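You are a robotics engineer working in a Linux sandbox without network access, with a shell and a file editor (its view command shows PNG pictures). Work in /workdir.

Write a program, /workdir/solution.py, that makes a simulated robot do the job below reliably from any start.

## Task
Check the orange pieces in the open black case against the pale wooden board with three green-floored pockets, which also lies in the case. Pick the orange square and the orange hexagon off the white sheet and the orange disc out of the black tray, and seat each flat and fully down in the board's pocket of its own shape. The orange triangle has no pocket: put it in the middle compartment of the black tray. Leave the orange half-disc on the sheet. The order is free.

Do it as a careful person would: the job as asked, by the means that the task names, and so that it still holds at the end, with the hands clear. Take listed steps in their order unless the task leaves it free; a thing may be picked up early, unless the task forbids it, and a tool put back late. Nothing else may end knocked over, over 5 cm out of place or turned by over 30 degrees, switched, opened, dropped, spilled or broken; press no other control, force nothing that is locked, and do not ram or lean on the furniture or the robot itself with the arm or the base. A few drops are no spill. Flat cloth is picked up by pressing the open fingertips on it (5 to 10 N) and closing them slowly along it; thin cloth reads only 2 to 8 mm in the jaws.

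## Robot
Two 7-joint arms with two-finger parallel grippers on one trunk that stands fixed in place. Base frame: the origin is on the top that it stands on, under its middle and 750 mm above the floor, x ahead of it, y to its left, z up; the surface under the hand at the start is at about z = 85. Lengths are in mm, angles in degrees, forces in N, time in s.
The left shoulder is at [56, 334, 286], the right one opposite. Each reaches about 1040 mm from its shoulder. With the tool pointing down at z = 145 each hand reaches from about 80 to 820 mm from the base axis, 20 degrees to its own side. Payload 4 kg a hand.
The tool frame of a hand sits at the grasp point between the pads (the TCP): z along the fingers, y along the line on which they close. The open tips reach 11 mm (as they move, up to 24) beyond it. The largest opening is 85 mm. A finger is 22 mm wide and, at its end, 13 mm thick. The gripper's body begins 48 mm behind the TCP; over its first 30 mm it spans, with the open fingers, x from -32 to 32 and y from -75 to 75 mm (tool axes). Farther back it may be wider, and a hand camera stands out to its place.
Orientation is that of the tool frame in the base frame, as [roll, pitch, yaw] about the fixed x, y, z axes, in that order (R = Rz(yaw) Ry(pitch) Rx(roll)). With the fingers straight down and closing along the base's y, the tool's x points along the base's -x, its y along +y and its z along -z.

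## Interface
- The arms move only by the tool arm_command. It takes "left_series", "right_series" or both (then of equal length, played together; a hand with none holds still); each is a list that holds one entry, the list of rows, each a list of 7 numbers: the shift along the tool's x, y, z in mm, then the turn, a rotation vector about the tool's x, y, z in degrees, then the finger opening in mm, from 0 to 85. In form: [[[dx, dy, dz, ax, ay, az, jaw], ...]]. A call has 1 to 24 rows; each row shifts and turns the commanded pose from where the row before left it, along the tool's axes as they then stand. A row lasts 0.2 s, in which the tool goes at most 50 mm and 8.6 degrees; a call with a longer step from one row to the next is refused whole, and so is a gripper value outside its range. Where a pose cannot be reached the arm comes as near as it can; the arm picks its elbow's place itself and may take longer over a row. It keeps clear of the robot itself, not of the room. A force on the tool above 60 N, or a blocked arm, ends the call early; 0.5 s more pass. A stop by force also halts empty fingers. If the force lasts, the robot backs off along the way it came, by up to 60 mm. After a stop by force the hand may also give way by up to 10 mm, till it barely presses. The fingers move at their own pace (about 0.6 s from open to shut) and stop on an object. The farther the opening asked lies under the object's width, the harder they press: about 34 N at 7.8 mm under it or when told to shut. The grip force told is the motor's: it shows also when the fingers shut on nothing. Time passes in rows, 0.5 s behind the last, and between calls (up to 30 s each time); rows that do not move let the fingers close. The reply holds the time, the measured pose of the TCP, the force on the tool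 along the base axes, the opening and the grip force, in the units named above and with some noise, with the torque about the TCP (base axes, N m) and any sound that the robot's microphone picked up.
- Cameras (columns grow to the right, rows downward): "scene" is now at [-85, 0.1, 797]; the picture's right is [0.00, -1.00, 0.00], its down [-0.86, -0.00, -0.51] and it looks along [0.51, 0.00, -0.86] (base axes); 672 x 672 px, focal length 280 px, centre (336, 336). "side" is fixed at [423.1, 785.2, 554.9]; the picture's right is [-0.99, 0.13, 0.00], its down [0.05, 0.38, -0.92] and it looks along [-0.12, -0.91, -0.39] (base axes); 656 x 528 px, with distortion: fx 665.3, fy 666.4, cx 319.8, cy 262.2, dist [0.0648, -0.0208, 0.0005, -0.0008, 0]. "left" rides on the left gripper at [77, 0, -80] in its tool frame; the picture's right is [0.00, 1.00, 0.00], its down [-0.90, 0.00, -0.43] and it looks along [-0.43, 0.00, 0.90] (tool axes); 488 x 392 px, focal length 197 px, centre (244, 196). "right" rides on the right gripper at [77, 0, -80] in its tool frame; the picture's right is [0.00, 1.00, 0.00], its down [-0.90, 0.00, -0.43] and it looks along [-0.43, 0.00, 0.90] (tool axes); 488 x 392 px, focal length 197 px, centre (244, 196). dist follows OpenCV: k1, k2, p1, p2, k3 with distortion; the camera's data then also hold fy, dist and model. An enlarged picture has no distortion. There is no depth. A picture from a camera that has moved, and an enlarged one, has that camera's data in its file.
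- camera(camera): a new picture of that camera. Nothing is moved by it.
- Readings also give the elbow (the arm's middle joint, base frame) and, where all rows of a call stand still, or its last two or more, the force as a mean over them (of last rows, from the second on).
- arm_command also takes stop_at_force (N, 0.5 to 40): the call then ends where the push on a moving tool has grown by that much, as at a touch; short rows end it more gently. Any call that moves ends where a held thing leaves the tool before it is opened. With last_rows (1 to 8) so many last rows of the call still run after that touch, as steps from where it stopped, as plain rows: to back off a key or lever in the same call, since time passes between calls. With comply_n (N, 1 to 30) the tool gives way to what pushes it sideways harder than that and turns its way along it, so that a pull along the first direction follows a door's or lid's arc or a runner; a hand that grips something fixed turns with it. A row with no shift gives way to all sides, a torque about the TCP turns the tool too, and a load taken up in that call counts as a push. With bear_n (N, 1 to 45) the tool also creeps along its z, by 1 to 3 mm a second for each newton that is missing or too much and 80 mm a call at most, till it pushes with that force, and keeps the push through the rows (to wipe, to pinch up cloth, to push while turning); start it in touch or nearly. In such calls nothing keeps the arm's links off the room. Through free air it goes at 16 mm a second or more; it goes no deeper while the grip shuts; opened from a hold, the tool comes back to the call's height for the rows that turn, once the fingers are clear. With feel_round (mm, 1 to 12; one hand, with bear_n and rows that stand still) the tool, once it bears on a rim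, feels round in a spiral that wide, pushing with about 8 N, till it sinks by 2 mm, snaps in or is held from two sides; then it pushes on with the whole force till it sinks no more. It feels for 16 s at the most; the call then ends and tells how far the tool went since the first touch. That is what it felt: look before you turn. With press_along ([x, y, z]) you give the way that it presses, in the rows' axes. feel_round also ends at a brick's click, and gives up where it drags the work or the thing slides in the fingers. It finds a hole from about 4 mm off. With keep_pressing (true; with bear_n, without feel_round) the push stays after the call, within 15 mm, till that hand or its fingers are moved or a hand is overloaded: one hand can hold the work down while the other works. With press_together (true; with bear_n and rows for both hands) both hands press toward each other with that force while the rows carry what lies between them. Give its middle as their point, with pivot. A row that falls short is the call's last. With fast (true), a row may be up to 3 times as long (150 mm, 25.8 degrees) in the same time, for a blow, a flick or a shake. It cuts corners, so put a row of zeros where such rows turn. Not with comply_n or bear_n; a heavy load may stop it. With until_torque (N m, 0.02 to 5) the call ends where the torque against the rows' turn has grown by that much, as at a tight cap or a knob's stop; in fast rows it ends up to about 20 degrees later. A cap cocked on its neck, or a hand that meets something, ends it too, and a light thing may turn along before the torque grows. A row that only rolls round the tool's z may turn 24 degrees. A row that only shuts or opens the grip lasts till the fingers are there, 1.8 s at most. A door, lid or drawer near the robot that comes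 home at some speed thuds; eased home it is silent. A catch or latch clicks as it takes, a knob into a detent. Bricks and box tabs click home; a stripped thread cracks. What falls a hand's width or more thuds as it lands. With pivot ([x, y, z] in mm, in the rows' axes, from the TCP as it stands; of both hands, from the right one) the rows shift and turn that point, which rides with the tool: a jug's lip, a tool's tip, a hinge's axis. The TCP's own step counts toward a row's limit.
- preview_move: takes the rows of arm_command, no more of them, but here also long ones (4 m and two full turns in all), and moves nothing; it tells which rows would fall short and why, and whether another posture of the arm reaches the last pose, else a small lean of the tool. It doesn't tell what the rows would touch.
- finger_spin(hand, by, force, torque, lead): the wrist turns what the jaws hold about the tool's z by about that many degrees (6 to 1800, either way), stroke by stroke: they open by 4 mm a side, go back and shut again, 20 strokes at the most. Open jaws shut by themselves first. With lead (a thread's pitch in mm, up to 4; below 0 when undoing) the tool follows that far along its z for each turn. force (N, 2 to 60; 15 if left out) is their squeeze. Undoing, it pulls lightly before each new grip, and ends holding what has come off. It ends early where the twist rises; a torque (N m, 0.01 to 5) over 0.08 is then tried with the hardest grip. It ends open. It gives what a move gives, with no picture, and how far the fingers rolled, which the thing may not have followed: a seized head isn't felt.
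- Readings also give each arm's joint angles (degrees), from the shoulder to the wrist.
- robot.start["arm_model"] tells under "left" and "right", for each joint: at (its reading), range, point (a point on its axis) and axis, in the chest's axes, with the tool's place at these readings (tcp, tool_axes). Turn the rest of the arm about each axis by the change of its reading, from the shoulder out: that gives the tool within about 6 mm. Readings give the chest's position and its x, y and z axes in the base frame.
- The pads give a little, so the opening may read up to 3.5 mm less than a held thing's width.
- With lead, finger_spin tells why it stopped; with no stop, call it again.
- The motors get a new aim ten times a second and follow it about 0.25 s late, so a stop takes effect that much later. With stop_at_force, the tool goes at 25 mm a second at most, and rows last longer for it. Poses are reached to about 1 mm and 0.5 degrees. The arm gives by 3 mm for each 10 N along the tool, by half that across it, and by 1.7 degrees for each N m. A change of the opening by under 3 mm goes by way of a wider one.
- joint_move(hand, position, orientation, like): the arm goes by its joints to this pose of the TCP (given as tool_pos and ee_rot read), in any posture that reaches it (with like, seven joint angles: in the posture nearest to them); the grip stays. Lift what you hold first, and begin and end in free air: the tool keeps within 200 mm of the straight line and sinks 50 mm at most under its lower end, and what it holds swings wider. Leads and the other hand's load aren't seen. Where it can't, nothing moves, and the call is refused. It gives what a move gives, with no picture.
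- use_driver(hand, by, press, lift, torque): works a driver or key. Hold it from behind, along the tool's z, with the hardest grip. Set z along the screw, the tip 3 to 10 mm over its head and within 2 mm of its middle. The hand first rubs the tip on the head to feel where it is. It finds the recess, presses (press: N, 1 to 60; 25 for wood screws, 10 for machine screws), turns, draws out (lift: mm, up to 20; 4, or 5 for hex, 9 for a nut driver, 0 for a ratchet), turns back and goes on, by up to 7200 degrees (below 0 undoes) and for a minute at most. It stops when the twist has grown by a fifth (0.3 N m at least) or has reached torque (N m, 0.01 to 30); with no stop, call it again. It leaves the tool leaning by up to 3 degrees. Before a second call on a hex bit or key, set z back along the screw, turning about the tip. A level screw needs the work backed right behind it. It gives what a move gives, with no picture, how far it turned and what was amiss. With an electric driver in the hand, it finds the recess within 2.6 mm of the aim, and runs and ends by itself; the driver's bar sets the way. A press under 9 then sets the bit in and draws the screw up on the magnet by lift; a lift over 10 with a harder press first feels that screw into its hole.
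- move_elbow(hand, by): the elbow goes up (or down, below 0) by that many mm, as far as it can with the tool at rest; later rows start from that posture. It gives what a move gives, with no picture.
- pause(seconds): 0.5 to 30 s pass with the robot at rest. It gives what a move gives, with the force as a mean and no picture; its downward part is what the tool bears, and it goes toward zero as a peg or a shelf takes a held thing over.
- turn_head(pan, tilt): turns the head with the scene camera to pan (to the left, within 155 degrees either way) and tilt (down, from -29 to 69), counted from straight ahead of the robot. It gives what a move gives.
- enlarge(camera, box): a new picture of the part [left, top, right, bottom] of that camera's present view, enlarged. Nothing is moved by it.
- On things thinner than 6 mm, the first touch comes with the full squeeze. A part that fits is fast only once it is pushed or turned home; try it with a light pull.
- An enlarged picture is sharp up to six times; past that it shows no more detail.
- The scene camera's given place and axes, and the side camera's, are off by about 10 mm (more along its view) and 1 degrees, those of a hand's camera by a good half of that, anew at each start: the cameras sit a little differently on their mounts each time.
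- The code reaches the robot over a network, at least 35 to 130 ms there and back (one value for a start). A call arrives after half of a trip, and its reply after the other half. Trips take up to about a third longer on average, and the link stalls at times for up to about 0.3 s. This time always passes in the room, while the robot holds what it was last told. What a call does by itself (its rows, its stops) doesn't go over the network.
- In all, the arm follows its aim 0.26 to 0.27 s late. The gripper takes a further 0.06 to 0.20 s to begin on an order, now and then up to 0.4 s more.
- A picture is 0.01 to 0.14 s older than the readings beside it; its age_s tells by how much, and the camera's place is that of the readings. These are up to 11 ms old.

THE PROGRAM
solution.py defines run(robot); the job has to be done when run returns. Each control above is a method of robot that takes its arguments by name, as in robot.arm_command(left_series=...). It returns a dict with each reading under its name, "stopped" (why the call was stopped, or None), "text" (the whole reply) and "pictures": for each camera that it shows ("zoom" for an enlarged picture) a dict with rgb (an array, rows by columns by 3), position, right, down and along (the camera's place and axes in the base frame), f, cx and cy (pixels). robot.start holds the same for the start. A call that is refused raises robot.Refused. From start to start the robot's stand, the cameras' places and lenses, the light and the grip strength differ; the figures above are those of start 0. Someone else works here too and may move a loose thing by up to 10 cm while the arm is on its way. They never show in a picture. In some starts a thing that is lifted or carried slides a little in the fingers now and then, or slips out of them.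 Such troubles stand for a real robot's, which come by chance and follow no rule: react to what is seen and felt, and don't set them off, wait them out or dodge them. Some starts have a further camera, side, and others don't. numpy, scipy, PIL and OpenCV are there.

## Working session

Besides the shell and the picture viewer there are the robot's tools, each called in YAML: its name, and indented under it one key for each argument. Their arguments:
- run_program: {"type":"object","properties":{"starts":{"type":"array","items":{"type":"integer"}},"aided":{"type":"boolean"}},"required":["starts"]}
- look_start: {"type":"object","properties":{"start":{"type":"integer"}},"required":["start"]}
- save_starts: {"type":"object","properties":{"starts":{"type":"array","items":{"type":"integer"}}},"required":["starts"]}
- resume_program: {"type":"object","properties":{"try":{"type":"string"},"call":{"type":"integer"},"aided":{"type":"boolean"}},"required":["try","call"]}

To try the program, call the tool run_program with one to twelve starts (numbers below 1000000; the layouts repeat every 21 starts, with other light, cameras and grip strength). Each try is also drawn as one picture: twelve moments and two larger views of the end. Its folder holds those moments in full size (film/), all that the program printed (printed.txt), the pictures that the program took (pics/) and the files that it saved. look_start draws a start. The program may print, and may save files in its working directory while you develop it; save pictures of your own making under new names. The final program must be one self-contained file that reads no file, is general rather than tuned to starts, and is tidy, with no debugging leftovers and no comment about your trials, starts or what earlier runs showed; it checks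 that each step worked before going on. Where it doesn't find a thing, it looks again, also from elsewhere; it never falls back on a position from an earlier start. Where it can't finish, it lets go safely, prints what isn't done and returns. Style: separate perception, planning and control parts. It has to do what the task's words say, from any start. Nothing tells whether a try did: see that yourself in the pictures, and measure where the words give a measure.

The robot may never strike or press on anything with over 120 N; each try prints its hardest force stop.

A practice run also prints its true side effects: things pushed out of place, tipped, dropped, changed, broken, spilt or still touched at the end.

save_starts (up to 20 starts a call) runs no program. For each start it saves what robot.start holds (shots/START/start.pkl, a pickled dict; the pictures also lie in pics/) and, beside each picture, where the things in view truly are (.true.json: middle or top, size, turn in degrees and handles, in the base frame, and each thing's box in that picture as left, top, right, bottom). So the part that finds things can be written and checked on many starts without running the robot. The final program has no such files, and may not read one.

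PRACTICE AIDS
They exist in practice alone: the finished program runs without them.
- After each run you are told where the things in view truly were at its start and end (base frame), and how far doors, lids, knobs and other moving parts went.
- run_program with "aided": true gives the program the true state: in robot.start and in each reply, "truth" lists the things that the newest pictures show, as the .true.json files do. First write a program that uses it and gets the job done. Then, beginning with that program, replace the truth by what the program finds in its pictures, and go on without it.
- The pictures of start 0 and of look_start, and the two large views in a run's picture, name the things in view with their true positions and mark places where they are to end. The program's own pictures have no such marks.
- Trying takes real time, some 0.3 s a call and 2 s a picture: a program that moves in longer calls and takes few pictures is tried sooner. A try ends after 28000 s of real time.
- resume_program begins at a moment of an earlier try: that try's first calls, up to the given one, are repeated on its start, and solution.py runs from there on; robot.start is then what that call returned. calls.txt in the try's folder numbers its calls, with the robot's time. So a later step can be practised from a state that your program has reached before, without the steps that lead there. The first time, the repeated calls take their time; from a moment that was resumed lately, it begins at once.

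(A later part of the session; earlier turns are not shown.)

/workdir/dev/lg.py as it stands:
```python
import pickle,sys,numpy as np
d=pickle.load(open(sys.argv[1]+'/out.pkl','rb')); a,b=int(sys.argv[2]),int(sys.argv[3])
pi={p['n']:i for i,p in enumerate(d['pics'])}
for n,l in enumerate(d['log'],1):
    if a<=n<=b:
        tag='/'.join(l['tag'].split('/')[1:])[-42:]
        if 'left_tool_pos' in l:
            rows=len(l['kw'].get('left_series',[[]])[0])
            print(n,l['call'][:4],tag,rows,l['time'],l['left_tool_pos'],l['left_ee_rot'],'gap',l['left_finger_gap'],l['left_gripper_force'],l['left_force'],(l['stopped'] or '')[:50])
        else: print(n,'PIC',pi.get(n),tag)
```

View /workdir/m2.png

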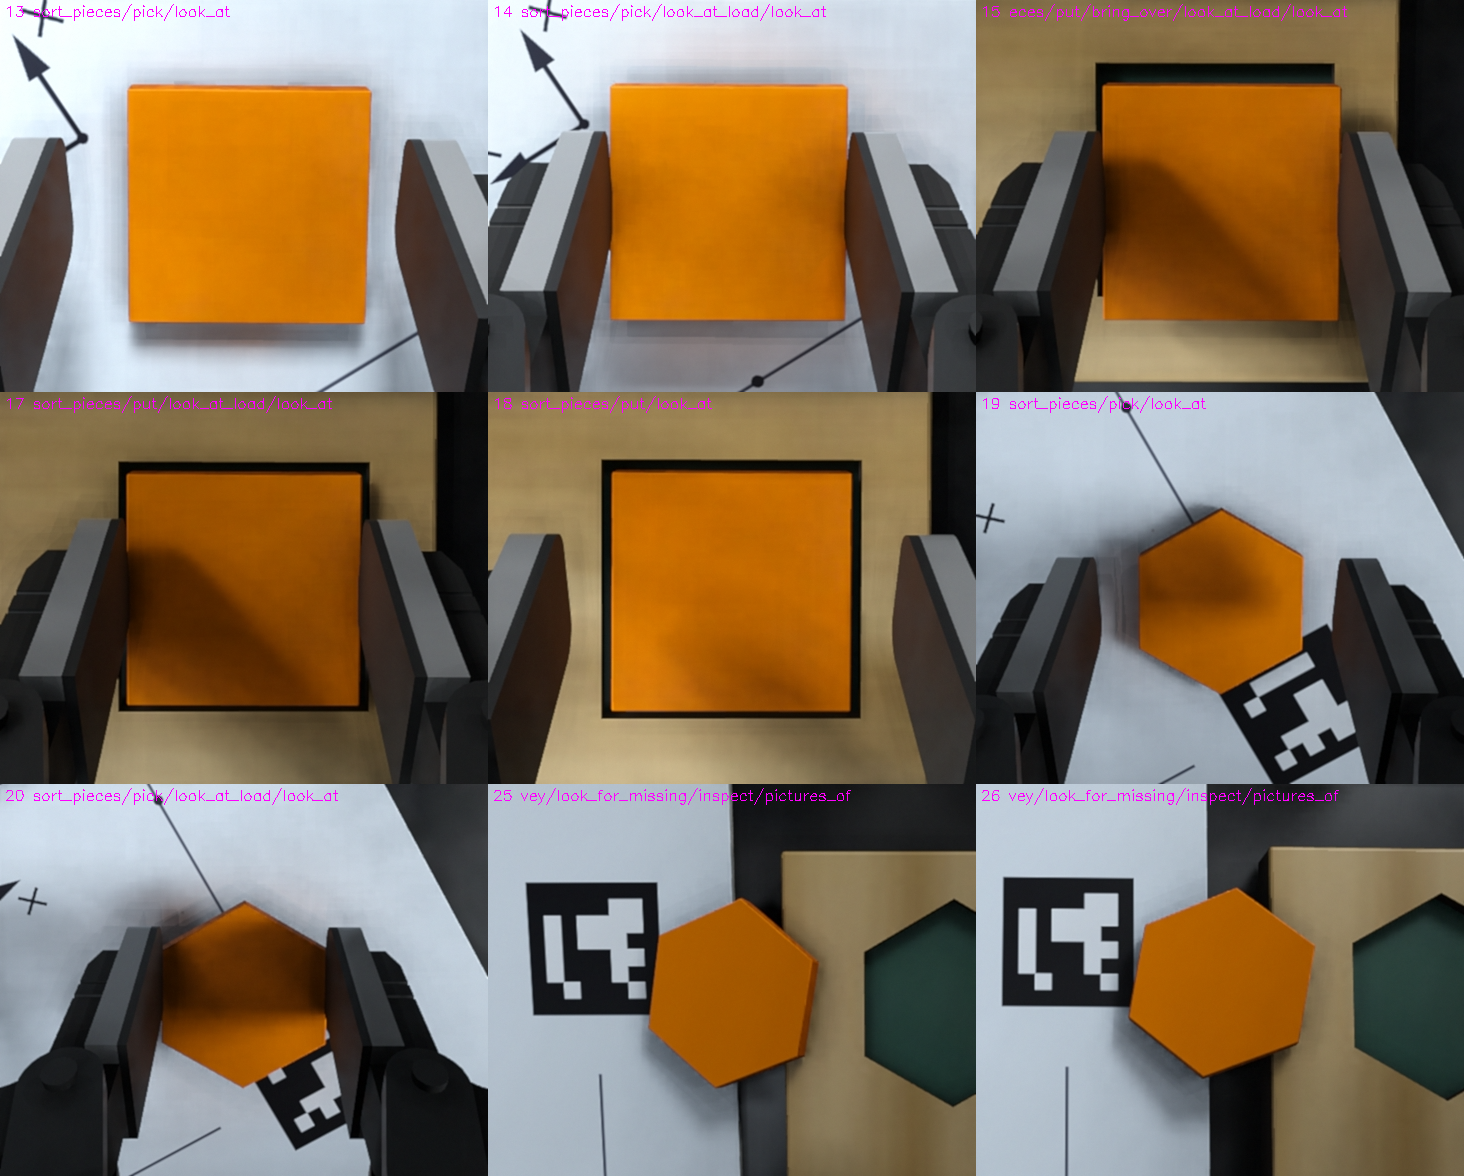

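View /workdir/m1.png

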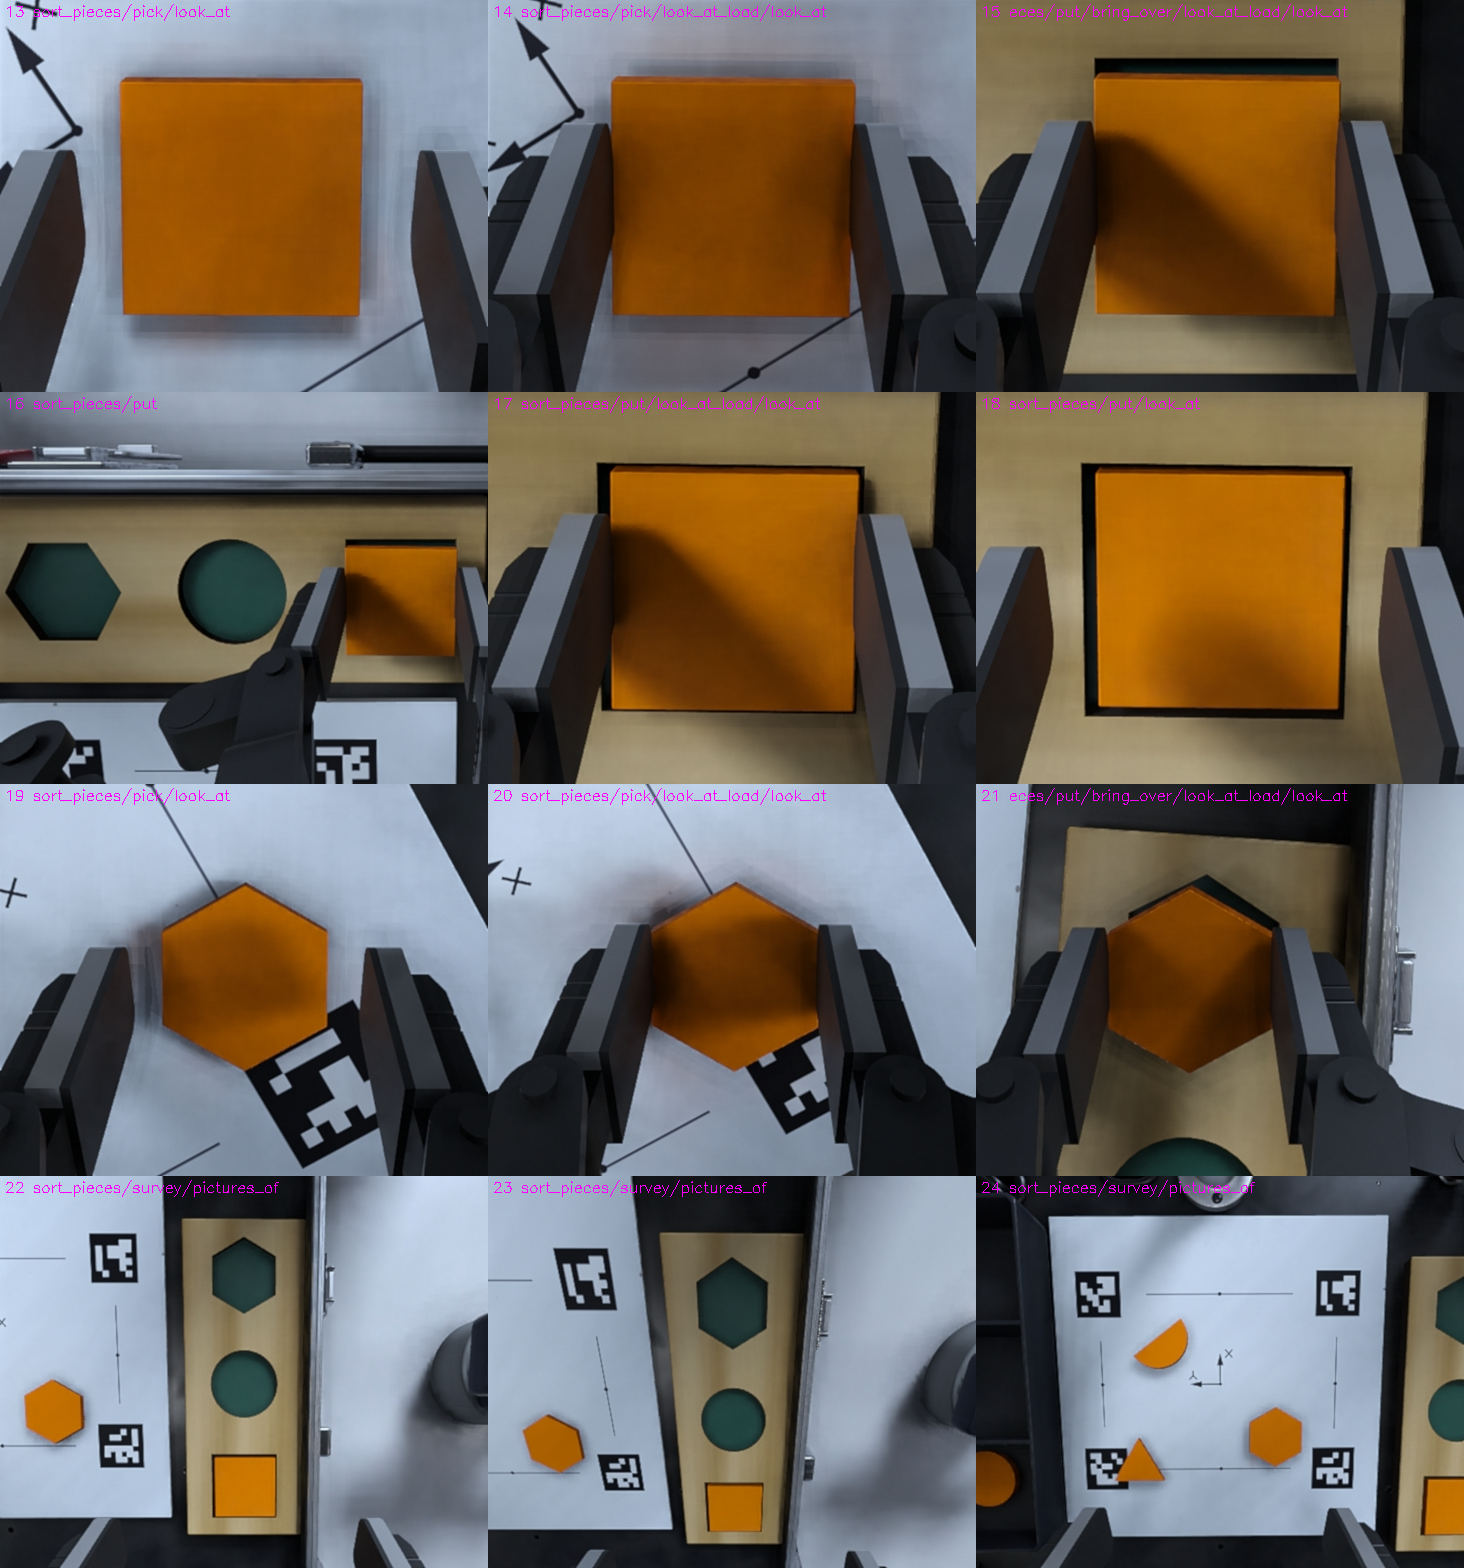

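```bash
cd /workdir; python3 dev/lg.py runs/008_start0 130 460 | grep -v -E "survey|pictures_of" | cut -c1-210 | head -120
```

```text
135 move ures_of/travel/swing_elbow_out/raise_elbow 0 251.9 [292.0, 155.2, 164.5] [179.8, -19.9, -134.6] gap 85.4 0.1 [0.4, -0.6, 0.2] 
137 move ures_of/travel/swing_elbow_out/raise_elbow 0 255.7 [360.1, 157.7, 163.6] [-180.0, -19.9, -103.7] gap 85.4 0.0 [0.4, 0.2, 0.5] 
139 move ures_of/travel/swing_elbow_out/raise_elbow 0 259.7 [430.7, 158.6, 163.9] [-180.0, -20.3, -72.8] gap 85.4 0.1 [-0.6, -1.1, 0.0] 
141 move ures_of/travel/swing_elbow_out/raise_elbow 0 264.2 [326.4, 109.5, 163.7] [-179.8, -20.1, -41.0] gap 85.4 0.1 [0.6, 0.3, 0.0] 
144 move ures_of/travel/swing_elbow_out/raise_elbow 0 269.7 [225.3, 60.5, 164.7] [-179.9, -19.9, -10.2] gap 85.4 0.0 [0.7, -0.2, -0.4] 
147 move ures_of/travel/swing_elbow_out/raise_elbow 0 277.2 [429.6, 158.7, 165.1] [-179.8, -0.3, -44.9] gap 85.4 0.1 [0.5, 0.4, -0.3] 
150 arm_ pick/travel/follow 9 289.6 [429.4, 159.1, 148.8] [179.7, 0.1, -44.9] gap 85.4 0.0 [0.2, 0.5, 0.2] 
151 arm_ pick/travel/follow 12 292.7 [429.5, 159.2, 149.1] [-179.6, 0.5, -89.5] gap 85.4 0.1 [-0.3, -0.2, -0.3] 
152 arm_ pick/travel/follow 12 295.8 [619.3, 67.9, 148.1] [179.7, 0.0, -89.6] gap 85.4 0.2 [0.0, -0.3, -0.9] 
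153 move pick/swing_elbow_out/raise_elbow 0 297.1 [620.1, 67.1, 148.5] [179.8, 0.0, -89.6] gap 85.4 0.1 [0.5, 0.0, 0.3] 
154 arm_ pick/grip 1 298.3 [620.1, 67.1, 148.4] [179.8, -0.1, -89.6] gap 48.4 0.0 [0.6, 0.6, 0.3] 
155 PIC 38 pick/look_at
156 arm_ pick/settle/follow 9 300.9 [620.5, 67.3, 115.1] [179.8, -0.1, -89.6] gap 48.4 0.1 [0.3, 0.7, -0.3] 
157 arm_ pick/settle/shift 1 301.8 [619.7, 68.5, 115.0] [179.8, -0.1, -89.6] gap 48.4 0.1 [0.7, -0.4, -0.2] 
158 arm_ pick/touch_down/shift 6 303.7 [619.7, 68.2, 110.2] [179.8, 0.0, -89.6] gap 48.4 0.3 [-0.2, -0.4, -0.2] stopped in row 6 (left hand): the force on the too
159 arm_ pick/shift 1 304.5 [619.7, 69.2, 112.5] [179.8, -0.1, -89.6] gap 48.4 0.1 [-0.2, -0.7, 0.1] 
160 arm_ pick/grip 1 305.5 [619.6, 68.7, 111.9] [179.8, -0.1, -89.6] gap 40.6 26.4 [0.0, -0.1, -0.2] 
161 arm_ pick/rise/follow 8 307.8 [619.3, 68.8, 146.4] [-179.7, -0.1, -89.6] gap 40.6 26.5 [-0.4, -0.5, -0.5] 
162 PIC 39 pick/look_at_load/look_at
163 arm_ put/bring_over/travel/follow 18 314.2 [429.3, 158.0, 126.4] [179.8, -0.3, -59.7] gap 40.6 26.6 [-0.1, -0.9, -0.6] 
164 move ng_over/travel/swing_elbow_out/raise_elbow 0 315.4 [429.3, 157.8, 126.5] [179.8, -0.3, -59.7] gap 40.6 26.2 [-0.7, -0.1, 0.4] 
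165 arm_ put/bring_over/travel/follow 12 318.5 [279.3, 19.0, 126.6] [180.0, -1.2, -29.8] gap 32.1 0.0 [-0.3, 1.0, 0.0] 
166 move put/bring_over/swing_elbow_out/raise_elbow 0 319.9 [279.4, 19.0, 126.6] [179.9, -1.1, -29.9] gap 32.9 0.0 [-0.1, 0.0, 0.0] 
167 arm_ recover/rise/follow 5 320.6 [279.5, 19.0, 126.7] [179.9, -1.2, -29.9] gap 32.9 0.0 [0.0, -0.3, 0.0] stopped in row 1 (left hand): the held thing left 
172 move ures_of/travel/swing_elbow_out/raise_elbow 0 329.8 [280.4, 87.3, 208.3] [179.9, -19.9, -89.8] gap 85.2 0.1 [-0.2, -0.1, 0.1] 
175 move ures_of/travel/swing_elbow_out/raise_elbow 0 333.7 [278.6, 44.1, 224.5] [-179.8, -0.2, -90.1] gap 85.2 0.0 [-0.1, -0.3, -0.2] 
177 move ures_of/travel/swing_elbow_out/raise_elbow 0 338.3 [449.7, 136.5, 201.6] [179.6, -19.9, -89.8] gap 85.2 0.0 [-1.0, -0.7, 0.0] 
185 move ures_of/travel/swing_elbow_out/raise_elbow 0 354.0 [291.7, 155.3, 163.6] [-179.7, -19.8, -135.0] gap 85.2 0.1 [-0.2, -0.7, 0.4] 
187 move ures_of/travel/swing_elbow_out/raise_elbow 0 357.8 [361.4, 157.2, 162.8] [179.8, -20.1, -103.4] gap 85.2 0.1 [0.0, 0.8, 0.2] 
189 move ures_of/travel/swing_elbow_out/raise_elbow 0 361.9 [429.7, 158.7, 163.4] [-179.7, -19.9, -72.7] gap 85.2 0.1 [0.4, 0.8, -0.1] 
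191 move ures_of/travel/swing_elbow_out/raise_elbow 0 366.4 [327.2, 109.1, 164.0] [179.8, -19.8, -41.0] gap 85.2 0.1 [-0.2, 0.0, -0.8] 
194 move ures_of/travel/swing_elbow_out/raise_elbow 0 371.9 [224.4, 60.1, 163.7] [-179.9, -20.0, -10.1] gap 85.2 0.1 [0.2, 0.8, -0.2] 
196 move ures_of/travel/swing_elbow_out/raise_elbow 0 376.4 [429.9, 159.7, 165.0] [-179.9, -20.1, -10.1] gap 85.2 0.0 [-0.4, -0.5, 0.2] 
200 arm_ pick/travel/follow 13 386.6 [289.8, 120.8, 162.2] [-179.9, -0.1, -90.0] gap 85.2 0.2 [0.2, 1.0, 0.2] 
201 move pick/travel/swing_elbow_out/raise_elbow 0 387.8 [290.0, 120.9, 162.3] [-179.9, -0.1, -90.0] gap 85.2 0.1 [0.5, 0.4, -0.6] 
202 arm_ pick/travel/follow 13 391.1 [284.5, 104.8, 144.9] [179.9, -0.3, -134.9] gap 85.2 0.0 [-0.1, 0.1, -0.3] 
203 move pick/travel/swing_elbow_out/raise_elbow 0 392.6 [284.6, 104.8, 145.0] [179.9, -0.2, -134.8] gap 85.2 0.1 [0.9, 0.3, 0.3] 
204 arm_ pick/travel/follow 13 395.9 [278.7, 89.7, 127.7] [179.8, -0.1, 179.7] gap 85.2 0.0 [-0.1, 0.5, -0.8] 
205 move pick/swing_elbow_out/raise_elbow 0 397.1 [279.3, 89.7, 128.3] [179.8, 0.0, 179.8] gap 85.2 0.1 [-0.9, 1.0, 0.3] 
206 arm_ pick/grip 1 398.4 [279.3, 89.7, 128.2] [179.8, 0.0, 179.8] gap 51.4 0.1 [0.2, -0.4, 0.8] 
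207 PIC 47 pick/look_at
208 arm_ pick/settle/follow 5 400.2 [278.6, 88.7, 121.1] [179.8, -0.1, 179.8] gap 51.4 0.1 [-0.1, 0.6, 0.5] 
209 arm_ pick/touch_down/shift 6 402.0 [279.2, 88.6, 115.4] [179.8, 0.0, 179.8] gap 51.4 0.3 [-1.0, -0.2, -0.1] stopped in row 6 (left hand): the force on the too
210 arm_ pick/shift 1 402.8 [279.0, 88.6, 117.3] [179.8, -0.1, 179.8] gap 51.4 0.0 [-0.6, -0.8, 0.8] 
211 arm_ pick/grip 1 403.9 [279.3, 88.8, 118.8] [-179.5, 0.0, 179.8] gap 33.2 0.1 [0.5, 0.4, 3.7] 
212 arm_ recover/rise/follow 6 405.7 [278.6, 88.7, 135.5] [179.6, 0.0, 179.8] gap 33.2 0.1 [0.2, -0.9, 0.1] 
217 move ures_of/travel/swing_elbow_out/raise_elbow 0 415.4 [279.6, 87.3, 208.4] [-179.9, -20.2, -89.9] gap 85.1 0.1 [-0.3, 0.6, 0.0] 
220 move ures_of/travel/swing_elbow_out/raise_elbow 0 419.4 [279.7, 44.1, 224.2] [-179.9, 0.0, -90.1] gap 85.1 0.1 [0.8, -0.3, -0.7] 
222 move ures_of/travel/swing_elbow_out/raise_elbow 0 424.0 [450.7, 137.6, 202.1] [179.8, -19.9, -89.7] gap 85.1 0.1 [0.2, -0.8, 0.7] 
227 arm_ pick/travel/follow 13 439.4 [429.8, 158.9, 130.9] [179.7, -10.2, -119.8] gap 85.1 0.1 [0.6, 0.3, 0.0] 
228 arm_ pick/travel/follow 12 442.5 [282.4, 16.6, 128.3] [179.9, 0.1, -149.1] gap 85.1 0.1 [0.4, -0.6, 0.0] 
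229 arm_ pick/grip 1 443.8 [282.6, 16.7, 128.3] [180.0, 0.1, -149.0] gap 51.1 0.0 [-0.8, 0.7, 0.9] 
230 PIC 52 pick/look_at
231 arm_ pick/settle/follow 5 445.6 [281.6, 18.3, 120.2] [-180.0, 0.1, -149.5] gap 51.1 0.0 [0.0, -0.4, 0.6] 
232 arm_ pick/touch_down/shift 6 447.5 [281.6, 18.6, 115.2] [-180.0, 0.1, -149.5] gap 51.1 0.2 [0.2, -0.1, 0.1] stopped in row 6 (left hand): the force on the too
233 arm_ pick/shift 1 448.3 [281.7, 18.6, 117.3] [-180.0, 0.1, -149.5] gap 51.1 0.1 [-0.4, 0.3, -0.4] 
234 arm_ pick/grip 1 449.3 [281.7, 18.6, 117.1] [-180.0, 0.1, -149.5] gap 40.7 27.0 [1.1, -0.2, 0.3] 
235 arm_ pick/rise/follow 5 451.0 [282.4, 18.5, 131.5] [-180.0, 0.1, -149.5] gap 40.7 26.3 [-0.3, -0.7, 0.8] 
236 PIC 53 pick/look_at_load/look_at
237 move ng_over/travel/swing_elbow_out/raise_elbow 0 452.4 [282.2, 18.7, 131.3] [-180.0, 0.1, -149.5] gap 40.7 27.2 [0.8, 0.4, -0.4] 
238 arm_ put/bring_over/travel/follow 5 454.1 [279.9, 18.0, 128.3] [-179.8, -5.7, -150.6] gap 40.7 26.4 [0.2, 0.6, -0.5] 
239 PIC 54 put/bring_over/look_at_load/look_at
240 PIC 55 put
241 arm_ put/settle/follow 4 455.9 [279.6, 18.2, 124.8] [-180.0, -6.1, -150.0] gap 40.7 27.2 [0.0, -0.1, 0.6] 
242 arm_ put/settle/shift 1 456.7 [280.3, 18.0, 123.3] [-180.0, -6.1, -150.0] gap 40.7 26.8 [0.4, 0.1, -0.6] 
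243 arm_ put/touch_down/shift 9 458.6 [281.0, 17.9, 118.1] [179.8, -6.5, -150.0] gap 40.7 27.0 [-0.9, -0.1, 0.7] stopped in row 7 (left hand): the force on the too
244 PIC 56 put/look_at_load/look_at
245 arm_ put/let_go/grip 1 459.8 [281.0, 17.9, 118.1] [179.8, -6.5, -150.0] gap 48.9 0.0 [0.2, 0.2, 0.1] 
246 arm_ put/let_go/rise/follow 5 461.5 [280.8, 18.0, 131.9] [179.8, -6.5, -150.0] gap 48.9 0.0 [0.7, 0.1, 0.7] 
247 PIC 57 put/look_at
248 arm_ pick/travel/follow 6 467.8 [212.8, 35.6, 136.7] [-179.5, -6.3, -150.1] gap 48.9 0.1 [0.2, 0.7, -0.2] 
249 arm_ pick/travel/follow 10 470.5 [381.1, 77.2, 125.4] [179.9, -8.7, -134.4] gap 48.9 0.2 [-0.8, 0.0, 0.7] 
250 arm_ pick/travel/follow 10 473.2 [548.2, 119.8, 148.0] [179.9, -9.6, -118.7] gap 48.9 0.0 [0.6, 0.2, -0.8] 
251 arm_ pick/travel/follow 12 476.3 [506.9, 62.2, 127.6] [-179.9, -10.1, -119.2] gap 48.9 0.1 [0.6, -0.4, 0.1] 
252 arm_ pick/grip 1 477.4 [506.9, 62.2, 127.6] [-179.8, -10.1, -119.2] gap 43.0 0.0 [0.6, 0.2, 0.7] 
253 PIC 58 pick/look_at
254 arm_ recover/rise/follow 4 478.9 [507.8, 62.5, 133.2] [-179.8, -10.1, -119.2] gap 43.0 0.1 [-0.1, -0.8, -0.4] 
261 move ures_of/travel/swing_elbow_out/raise_elbow 0 489.5 [279.2, 41.5, 224.8] [180.0, -0.2, -90.2] gap 85.2 0.1 [0.3, 0.6, 0.0] 
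263 move ures_of/travel/swing_elbow_out/raise_elbow 0 494.0 [450.7, 137.2, 201.7] [-179.9, -20.0, -89.8] gap 85.2 0.1 [0.4, 0.1, 0.1] 
268 arm_ pick/travel/follow 11 509.2 [453.3, 97.4, 124.7] [-180.0, -10.3, -59.8] gap 85.2 0.0 [0.2, -0.1, 0.1] 
269 move pick/swing_elbow_out/raise_elbow 0 510.6 [453.4, 96.4, 124.6] [-180.0, -10.3, -59.8] gap 85.2 0.0 [0.2, 0.3, -0.5] 
270 arm_ pick/grip 1 511.9 [453.3, 96.4, 124.6] [180.0, -10.2, -59.8] gap 42.0 0.1 [-0.2, -0.2, -0.5] 
271 PIC 63 pick/look_at
272 arm_ pick/settle/follow 5 513.7 [451.4, 97.6, 118.2] [180.0, -10.2, -60.3] gap 42.0 0.1 [-0.2, 0.2, 0.2] 
273 arm_ pick/settle/shift 1 514.5 [452.8, 97.4, 116.7] [-180.0, -10.3, -60.3] gap 42.0 0.0 [0.3, 0.4, 0.0] 
274 arm_ pick/touch_down/shift 6 516.2 [452.7, 98.1, 111.7] [180.0, -10.2, -60.3] gap 42.0 0.2 [-0.7, -0.9, 0.8] stopped in row 5 (left hand): the force on the too
275 arm_ pick/shift 1 517.0 [452.8, 98.2, 113.7] [180.0, -10.2, -60.3] gap 42.0 0.1 [-0.1, -0.2, 0.2] 
276 arm_ pick/grip 1 518.1 [452.9, 98.1, 113.7] [180.0, -10.2, -60.3] gap 32.0 26.3 [-0.4, -1.1, 0.0] 
277 arm_ pick/rise/follow 5 519.7 [452.9, 98.4, 124.9] [180.0, -10.2, -60.3] gap 32.0 26.6 [0.4, 0.7, -1.1] 
278 PIC 64 pick/look_at_load/look_at
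279 arm_ recover/set_down/rise/follow 4 523.4 [453.4, 97.2, 130.9] [180.0, -10.2, -60.3] gap 32.0 26.4 [0.0, -0.1, -0.6] 
280 arm_ recover/set_down/travel/follow 6 525.9 [454.9, 162.3, 127.0] [-179.9, 1.1, -60.0] gap 32.0 27.0 [1.4, 1.3, 0.1] 
281 arm_ recover/set_down/touch_down/shift 24 528.6 [455.0, 162.4, 114.0] [180.0, 1.0, -59.9] gap 32.0 26.5 [0.1, 1.0, 1.0] stopped in row 11 (left hand): the force on the to
282 arm_ recover/set_down/let_go/grip 1 529.9 [455.0, 162.4, 113.9] [-179.9, 1.0, -59.9] gap 39.3 0.1 [-0.3, -0.1, -0.3] 
283 arm_ recover/set_down/let_go/rise/follow 5 531.5 [455.3, 162.4, 128.4] [-179.9, 1.0, -59.9] gap 39.3 0.0 [0.4, 0.1, -0.1] 
284 arm_ recover/rise/follow 4 532.9 [454.8, 162.7, 131.6] [-179.9, 1.0, -59.9] gap 39.3 0.0 [-0.4, 0.6, -0.1] 
290 move ures_of/travel/swing_elbow_out/raise_elbow 0 541.4 [280.1, 41.3, 224.7] [179.9, -0.2, -90.1] gap 85.2 0.1 [-0.4, -0.9, -0.1] 
292 move ures_of/travel/swing_elbow_out/raise_elbow 0 545.8 [450.7, 137.2, 202.4] [-179.9, -20.0, -89.8] gap 85.2 0.0 [0.1, 0.6, -0.9] 
304 move pick/travel/swing_elbow_out/raise_elbow 0 569.0 [401.1, 140.7, 178.6] [-179.9, -0.4, -44.9] gap 85.2 0.1 [0.0, -0.2, 0.0] 
305 arm_ pick/travel/follow 7 571.0 [379.6, 208.0, 151.7] [-179.9, -0.4, -44.9] gap 85.2 0.0 [-0.5, -0.3, -0.2] 
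306 arm_ pick/travel/follow 10 573.7 [322.5, 61.4, 130.8] [-179.8, 0.0, -40.6] gap 85.2 0.0 [-0.1, -0.3, 0.5] 
307 arm_ pick/travel/follow 10 576.5 [268.6, -84.3, 132.2] [179.6, 0.0, -36.2] gap 85.2 0.0 [-0.9, -0.6, 0.9] 
308 move pick/travel/swing_elbow_out/raise_elbow 0 577.7 [268.6, -84.1, 132.1] [179.6, 0.0, -36.2] gap 85.2 0.1 [0.1, 0.2, 0.1] 
309 arm_ pick/travel/follow 6 579.6 [332.9, -54.0, 132.0] [-179.7, -0.1, -35.7] gap 85.2 0.1 [0.3, 0.4, 0.4] 
310 arm_ pick/grip 1 580.8 [332.8, -54.1, 132.0] [-179.7, -0.1, -35.7] gap 48.0 0.1 [0.3, -0.7, -0.3] 
311 PIC 72 pick/look_at
312 arm_ pick/settle/follow 5 582.6 [332.2, -54.4, 120.8] [179.8, 0.1, -37.1] gap 48.0 0.1 [0.0, -0.1, -0.6] 
313 arm_ pick/touch_down/shift 6 584.5 [332.4, -54.6, 115.7] [179.8, 0.1, -37.1] gap 48.0 0.1 [0.6, -0.1, -0.1] stopped in row 6 (left hand): the force on the too
314 arm_ pick/shift 1 585.3 [332.5, -54.6, 116.9] [179.8, 0.1, -37.1] gap 48.0 0.0 [-1.0, -0.8, 1.5] 
315 arm_ pick/grip 1 586.6 [332.4, -54.7, 117.3] [179.8, 0.1, -37.1] gap 38.6 26.7 [1.1, -1.0, 0.7] 
316 arm_ pick/rise/follow 5 588.2 [332.0, -54.4, 129.0] [179.8, 0.1, -37.2] gap 38.6 27.0 [-0.8, -0.4, 0.6] 
317 PIC 73 pick/look_at_load/look_at
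318 arm_ recover/set_down/travel/follow 6 591.9 [267.5, -83.4, 136.9] [-179.5, 0.0, -37.1] gap 38.1 26.4 [0.1, 0.1, -0.7] 
319 arm_ recover/set_down/travel/follow 9 594.5 [349.1, 37.4, 124.5] [179.8, -2.0, -43.0] gap 38.1 26.0 [-0.1, -1.2, 1.0] 
320 arm_ recover/set_down/travel/follow 9 597.0 [428.6, 159.7, 124.3] [-179.8, -4.1, -48.4] gap 29.2 0.1 [-0.6, 0.5, -0.1] 
321 move et_down/travel/swing_elbow_out/raise_elbow 0 598.7 [428.6, 159.4, 124.2] [180.0, -4.4, -48.4] gap 29.9 0.1 [0.4, -0.8, 0.5] 
322 arm_ recover/set_down/travel/follow 6 599.6 [428.5, 159.4, 124.0] [180.0, -4.4, -48.4] gap 29.9 0.0 [-0.5, -0.3, -0.4] stopped in row 1 (left hand): the held thing left 
323 arm_ recover/set_down/let_go/grip 1 600.6 [428.6, 159.5, 124.1] [180.0, -4.4, -48.4] gap 38.2 0.1 [1.2, -0.4, -0.9] 
324 arm_ recover/set_down/let_go/rise/follow 6 602.5 [427.9, 159.6, 142.0] [180.0, -4.4, -48.4] gap 38.2 0.1 [0.5, -0.4, -0.1] 
325 arm_ recover/rise/follow 4 603.9 [428.3, 159.5, 145.8] [180.0, -4.4, -48.4] gap 38.2 0.1 [0.8, -0.1, 0.0] 
```

```bash
cd /workdir; python3 dev/lg.py runs/008_start2 60 460 | grep -v -E "survey|pictures_of" | cut -c1-210 | head -90
```

```text
60 arm_ put/let_go/grip 1 97.2 [228.1, 90.8, 119.1] [-179.9, -17.3, -179.4] gap 49.1 0.0 [-0.1, 0.0, 0.2] 
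61 arm_ put/let_go/rise/follow 5 98.8 [227.7, 90.5, 132.9] [-179.9, -17.2, -179.4] gap 49.1 0.1 [0.1, 1.0, 0.4] 
62 PIC 18 put/look_at
63 arm_ pick/travel/follow 13 103.5 [268.0, 40.5, 129.3] [179.8, -18.0, -129.3] gap 49.1 0.0 [0.4, 0.3, -0.1] 
64 move pick/travel/swing_elbow_out/raise_elbow 0 104.8 [267.9, 40.5, 129.4] [179.9, -18.0, -129.4] gap 49.1 0.1 [0.2, 0.4, 0.0] 
65 arm_ pick/travel/follow 13 108.0 [308.4, -9.5, 128.2] [179.9, -19.0, -79.8] gap 49.1 0.0 [-0.7, -0.1, 0.4] 
66 move pick/travel/swing_elbow_out/raise_elbow 0 109.6 [308.2, -9.4, 128.1] [179.9, -19.0, -79.8] gap 49.1 0.1 [0.3, -0.1, -0.6] 
67 arm_ pick/travel/follow 13 112.9 [346.4, -58.9, 125.1] [180.0, -20.3, -29.6] gap 49.1 0.0 [0.0, -1.0, -0.1] 
68 move pick/swing_elbow_out/raise_elbow 0 114.1 [346.3, -58.8, 125.1] [180.0, -20.2, -29.6] gap 49.1 0.1 [0.6, -0.1, -0.5] 
69 arm_ pick/grip 1 115.4 [346.3, -58.8, 125.1] [-180.0, -20.3, -29.6] gap 48.1 0.1 [0.0, -0.3, 0.3] 
70 PIC 19 pick/look_at
71 arm_ pick/settle/follow 5 117.1 [347.6, -59.5, 116.5] [180.0, -20.2, -29.6] gap 48.1 0.0 [-1.0, -0.7, -0.2] 
72 arm_ pick/touch_down/shift 6 118.8 [347.7, -59.4, 111.5] [180.0, -20.2, -29.7] gap 48.1 0.2 [0.2, 0.6, 0.6] stopped in row 6 (left hand): the force on the too
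73 arm_ pick/shift 1 119.5 [347.8, -59.6, 113.9] [180.0, -20.2, -29.7] gap 48.1 0.0 [-0.3, 0.4, -0.6] 
74 arm_ pick/grip 1 121.0 [347.8, -59.7, 114.6] [-180.0, -19.6, -29.7] gap 38.1 42.8 [0.9, 0.2, 0.3] 
75 arm_ pick/rise/follow 5 122.8 [347.5, -59.6, 126.2] [-180.0, -19.6, -29.7] gap 38.1 42.4 [-0.6, 0.2, -1.2] 
76 PIC 20 pick/look_at_load/look_at
77 arm_ put/bring_over/travel/follow 15 126.8 [229.8, -44.2, 140.7] [-179.8, -28.4, -86.5] gap 38.1 42.9 [0.5, 1.0, 0.8] 
78 move put/bring_over/swing_elbow_out/raise_elbow 0 128.1 [230.6, -44.3, 140.7] [-179.8, -28.3, -86.4] gap 38.1 42.9 [0.8, 1.0, 0.3] 
79 PIC 21 put/bring_over/look_at_load/look_at
80 arm_ recover/set_down/travel/follow 10 131.2 [359.2, 44.4, 135.1] [-180.0, -27.8, -90.1] gap 38.1 43.3 [-0.7, -0.3, -0.2] 
81 arm_ recover/set_down/touch_down/shift 24 134.5 [359.5, 43.6, 116.7] [-180.0, -27.8, -90.1] gap 38.1 43.2 [-0.7, 0.2, 0.2] stopped in row 14 (left hand): the force on the to
82 arm_ recover/set_down/let_go/grip 1 135.5 [359.5, 43.6, 116.6] [-180.0, -27.8, -90.1] gap 46.0 0.1 [0.0, -0.6, -0.5] 
83 arm_ recover/set_down/let_go/rise/follow 6 137.3 [359.6, 42.8, 139.5] [-180.0, -27.8, -90.1] gap 46.0 0.0 [-0.1, -0.3, -0.3] 
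84 arm_ recover/rise/follow 4 138.7 [359.9, 43.0, 140.3] [-179.9, -27.8, -90.1] gap 46.0 0.1 [-0.1, 0.0, -0.1] 
86 move ures_of/travel/swing_elbow_out/raise_elbow 0 141.2 [359.9, 42.9, 140.7] [-179.9, -27.8, -90.1] gap 84.5 0.1 [0.3, -0.4, -0.2] 
91 move ures_of/travel/swing_elbow_out/raise_elbow 0 148.2 [227.2, 44.8, 225.5] [179.9, -0.4, -90.0] gap 84.5 0.1 [0.1, 0.4, 0.5] 
93 move ures_of/travel/swing_elbow_out/raise_elbow 0 152.7 [397.9, 138.3, 201.3] [-180.0, -19.7, -89.8] gap 84.5 0.1 [-0.4, 1.2, 0.2] 
105 move ures_of/travel/swing_elbow_out/raise_elbow 0 177.7 [241.9, 156.6, 162.5] [-179.7, -20.0, -135.3] gap 84.5 0.1 [-0.4, -0.2, -0.4] 
110 move pick/travel/swing_elbow_out/raise_elbow 0 189.5 [193.4, 118.3, 178.6] [179.9, -0.4, -90.1] gap 84.5 0.1 [-0.5, 0.6, -0.1] 
111 arm_ pick/travel/follow 11 192.3 [377.7, 160.4, 149.9] [-179.9, 0.1, -99.5] gap 84.5 0.0 [-0.8, -0.1, 0.3] 
112 move pick/travel/swing_elbow_out/raise_elbow 0 193.6 [377.6, 160.4, 150.1] [-179.8, 0.2, -99.5] gap 84.5 0.0 [1.0, -0.3, -0.1] 
113 arm_ pick/travel/follow 12 196.7 [569.2, 67.4, 149.2] [179.9, -0.1, -109.0] gap 84.5 0.1 [0.2, 0.2, 0.4] 
114 arm_ pick/grip 1 197.8 [569.2, 67.6, 149.1] [179.9, -0.1, -109.0] gap 44.7 0.1 [0.0, 0.0, -0.6] 
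115 PIC 31 pick/look_at
116 arm_ recover/rise/follow 4 199.3 [569.4, 67.3, 154.9] [179.9, -0.1, -109.0] gap 44.7 0.1 [0.6, -0.2, -0.2] 
123 move ures_of/travel/swing_elbow_out/raise_elbow 0 211.4 [228.6, 45.4, 225.4] [-179.7, -0.2, -89.8] gap 84.8 0.1 [-0.1, 0.0, -0.4] 
125 move ures_of/travel/swing_elbow_out/raise_elbow 0 216.0 [399.6, 137.1, 200.8] [179.8, -19.8, -90.1] gap 84.8 0.0 [-1.3, 1.4, 0.1] 
133 move ures_of/travel/swing_elbow_out/raise_elbow 0 231.3 [321.4, 90.9, 164.8] [-179.9, -19.9, -90.0] gap 84.8 0.0 [0.9, -0.8, 0.1] 
138 move ures_of/travel/swing_elbow_out/raise_elbow 0 242.6 [239.7, 157.2, 164.4] [-179.9, -19.9, -135.1] gap 84.8 0.0 [0.8, -0.1, -1.0] 
143 move pick/travel/swing_elbow_out/raise_elbow 0 257.7 [192.7, 117.3, 178.9] [179.8, -0.1, -89.8] gap 84.8 0.0 [-0.1, 0.6, -0.2] 
144 arm_ pick/travel/follow 11 260.5 [377.0, 159.0, 146.5] [-179.8, -0.1, -89.8] gap 84.8 0.2 [0.4, -0.4, 0.3] 
145 move pick/travel/swing_elbow_out/raise_elbow 0 261.7 [376.9, 159.0, 147.0] [-179.7, 0.1, -89.9] gap 84.8 0.0 [0.1, -0.1, 0.3] 
146 arm_ pick/travel/follow 12 264.8 [571.7, 70.2, 146.8] [179.8, 0.1, -89.9] gap 84.8 0.0 [0.8, -0.4, -0.2] 
147 arm_ pick/grip 1 266.0 [570.6, 69.8, 146.8] [179.9, 0.1, -89.9] gap 51.2 0.0 [0.1, -0.5, -0.9] 
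148 PIC 41 pick/look_at
149 arm_ pick/settle/follow 9 268.5 [566.8, 68.5, 115.4] [179.8, 0.1, -89.9] gap 51.2 0.0 [0.4, -0.7, -0.1] 
150 arm_ pick/settle/shift 1 269.3 [568.1, 67.6, 115.8] [179.8, 0.1, -89.9] gap 51.2 0.1 [0.3, -0.3, -0.1] 
151 arm_ pick/settle/shift 1 270.0 [567.7, 68.9, 114.1] [179.9, 0.1, -89.9] gap 51.2 0.1 [-0.9, -1.1, -0.2] 
152 arm_ pick/touch_down/shift 6 271.9 [567.6, 68.7, 109.7] [179.9, 0.1, -89.9] gap 51.2 0.4 [0.8, 0.7, 0.2] stopped in row 6 (left hand): the force on the too
153 arm_ pick/shift 1 272.7 [567.6, 68.5, 113.0] [179.8, 0.1, -89.9] gap 51.2 0.1 [-0.1, -0.1, 0.4] 
154 arm_ pick/grip 1 274.2 [567.6, 68.5, 112.5] [179.8, 0.1, -89.9] gap 41.0 43.1 [0.6, -0.3, 0.6] 
155 arm_ pick/rise/follow 8 276.4 [568.0, 68.2, 147.7] [179.8, 0.1, -89.9] gap 41.0 43.1 [0.2, -1.1, -0.3] 
156 PIC 42 pick/look_at_load/look_at
157 arm_ put/bring_over/travel/follow 18 282.3 [377.4, 159.1, 125.5] [-179.8, -0.8, -59.7] gap 41.0 43.5 [-0.4, -0.1, 0.4] 
158 arm_ put/bring_over/travel/follow 12 285.7 [227.2, 21.9, 127.6] [-179.9, -0.4, -30.1] gap 32.7 0.0 [0.5, 0.6, -0.9] stopped in row 12 (left hand): the held thing left
159 arm_ recover/rise/follow 4 287.1 [227.4, 21.9, 134.0] [-180.0, -0.4, -30.1] gap 32.7 0.1 [-0.7, 0.3, -0.7] 
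161 move ures_of/travel/swing_elbow_out/raise_elbow 0 290.2 [227.2, 22.0, 134.3] [179.8, -0.3, -30.1] gap 85.3 0.0 [-0.7, 0.6, -0.1] 
165 move ures_of/travel/swing_elbow_out/raise_elbow 0 297.5 [228.3, 88.2, 208.5] [-180.0, -19.6, -90.2] gap 85.3 0.1 [-0.3, -1.1, 0.1] 
168 move ures_of/travel/swing_elbow_out/raise_elbow 0 301.0 [226.3, 44.9, 224.4] [179.9, -0.1, -89.9] gap 85.3 0.0 [0.1, 0.1, 0.0] 
170 move ures_of/travel/swing_elbow_out/raise_elbow 0 305.6 [399.7, 139.5, 201.0] [180.0, -19.9, -89.7] gap 85.3 0.1 [0.4, -0.2, 0.4] 
175 arm_ pick/travel/follow 10 320.3 [455.8, 64.5, 128.7] [180.0, -10.1, -118.4] gap 85.3 0.0 [0.2, -0.1, -0.3] 
176 arm_ pick/grip 1 321.5 [455.8, 64.4, 128.5] [180.0, -10.1, -118.4] gap 41.9 0.1 [-0.3, -0.5, 0.2] 
177 PIC 47 pick/look_at
178 arm_ recover/rise/follow 4 323.1 [455.1, 63.4, 134.9] [180.0, -10.1, -118.4] gap 41.9 0.1 [0.1, 0.8, 0.0] 
182 move ures_of/travel/swing_elbow_out/raise_elbow 0 329.8 [230.6, 91.2, 209.5] [-179.9, -19.7, -89.9] gap 85.1 0.0 [-0.5, 0.0, 0.7] 
185 move ures_of/travel/swing_elbow_out/raise_elbow 0 333.5 [228.5, 51.1, 224.7] [180.0, -0.3, -90.1] gap 85.1 0.1 [-0.2, 0.3, -0.5] 
188 move ures_of/travel/swing_elbow_out/raise_elbow 0 338.2 [398.4, 67.2, 202.5] [179.9, -19.7, -89.8] gap 85.1 0.1 [0.5, -0.4, 1.1] 
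192 move ures_of/travel/swing_elbow_out/raise_elbow 0 348.6 [402.4, 115.3, 197.3] [-179.7, -19.8, -112.6] gap 85.1 0.0 [0.1, 0.5, 0.2] 
199 move pick/travel/swing_elbow_out/raise_elbow 0 364.0 [190.8, 121.5, 178.6] [-179.9, -0.2, -90.1] gap 85.1 0.0 [-0.7, -0.9, -0.4] 
200 arm_ pick/travel/follow 11 366.9 [378.9, 160.2, 127.0] [180.0, 0.0, -90.1] gap 85.1 0.0 [0.3, -0.1, 1.3] 
201 move pick/travel/swing_elbow_out/raise_elbow 0 368.1 [378.6, 160.3, 127.4] [180.0, 0.0, -90.1] gap 85.1 0.0 [0.0, 0.1, -0.5] 
202 arm_ pick/travel/follow 13 371.3 [378.6, 160.0, 127.4] [-179.7, 5.3, -44.0] gap 85.1 0.1 [0.4, -0.2, 0.1] 
203 move pick/travel/swing_elbow_out/raise_elbow 0 372.5 [378.4, 160.0, 127.4] [-179.9, 5.1, -44.1] gap 85.1 0.1 [-0.4, 0.3, 0.6] 
204 arm_ pick/travel/follow 13 375.9 [378.2, 160.3, 127.9] [180.0, 10.1, 1.7] gap 85.1 0.2 [-0.2, 0.3, 0.1] 
205 arm_ pick/travel/follow 9 378.4 [460.7, 54.5, 127.0] [180.0, 10.1, 1.7] gap 85.1 0.0 [-0.3, -0.4, 0.9] 
206 arm_ pick/grip 1 380.0 [460.7, 54.6, 127.1] [180.0, 10.1, 1.7] gap 42.8 0.1 [0.5, 0.3, 0.2] 
207 PIC 55 pick/look_at
208 arm_ recover/rise/follow 4 381.5 [461.8, 55.1, 133.8] [180.0, 10.1, 1.7] gap 42.8 0.0 [-0.3, -0.3, 0.3] 
213 move ures_of/travel/swing_elbow_out/raise_elbow 0 394.5 [377.9, 160.6, 133.9] [180.0, -19.8, -90.1] gap 84.7 0.0 [0.6, 0.8, 0.0] 
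216 move ures_of/travel/swing_elbow_out/raise_elbow 0 398.9 [228.5, 93.4, 207.7] [179.8, -20.2, -90.0] gap 84.7 0.0 [1.0, -0.1, 0.4] 
219 move ures_of/travel/swing_elbow_out/raise_elbow 0 402.7 [228.1, 49.9, 225.6] [-179.9, -0.1, -90.0] gap 84.7 0.0 [-0.1, -0.1, 0.7] 
222 move ures_of/travel/swing_elbow_out/raise_elbow 0 407.4 [400.9, 68.0, 202.0] [180.0, -19.7, -90.2] gap 84.7 0.1 [-0.4, 0.5, -0.5] 
226 move ures_of/travel/swing_elbow_out/raise_elbow 0 417.6 [403.9, 115.8, 197.7] [179.8, -20.2, -112.4] gap 84.7 0.0 [-0.2, -0.2, -0.9] 
233 move pick/travel/swing_elbow_out/raise_elbow 0 430.1 [194.6, 120.7, 178.0] [179.9, -0.2, -90.3] gap 84.7 0.0 [-0.1, 0.7, 0.0] 
234 arm_ pick/travel/follow 11 432.9 [358.5, 37.6, 123.6] [179.9, -14.6, -90.4] gap 84.7 0.0 [-0.2, -0.5, 1.0] 
235 move pick/swing_elbow_out/raise_elbow 0 434.2 [358.6, 37.9, 123.8] [179.9, -14.6, -90.4] gap 84.7 0.1 [1.1, -1.0, 0.7] 
236 arm_ pick/grip 1 435.4 [358.6, 37.9, 123.8] [179.9, -14.6, -90.4] gap 48.1 0.1 [0.5, -0.1, -0.9] 
237 PIC 63 pick/look_at
238 arm_ pick/settle/follow 5 437.0 [358.0, 41.2, 116.8] [-179.9, -15.1, -90.5] gap 48.1 0.0 [0.0, 0.4, -0.3] 
```

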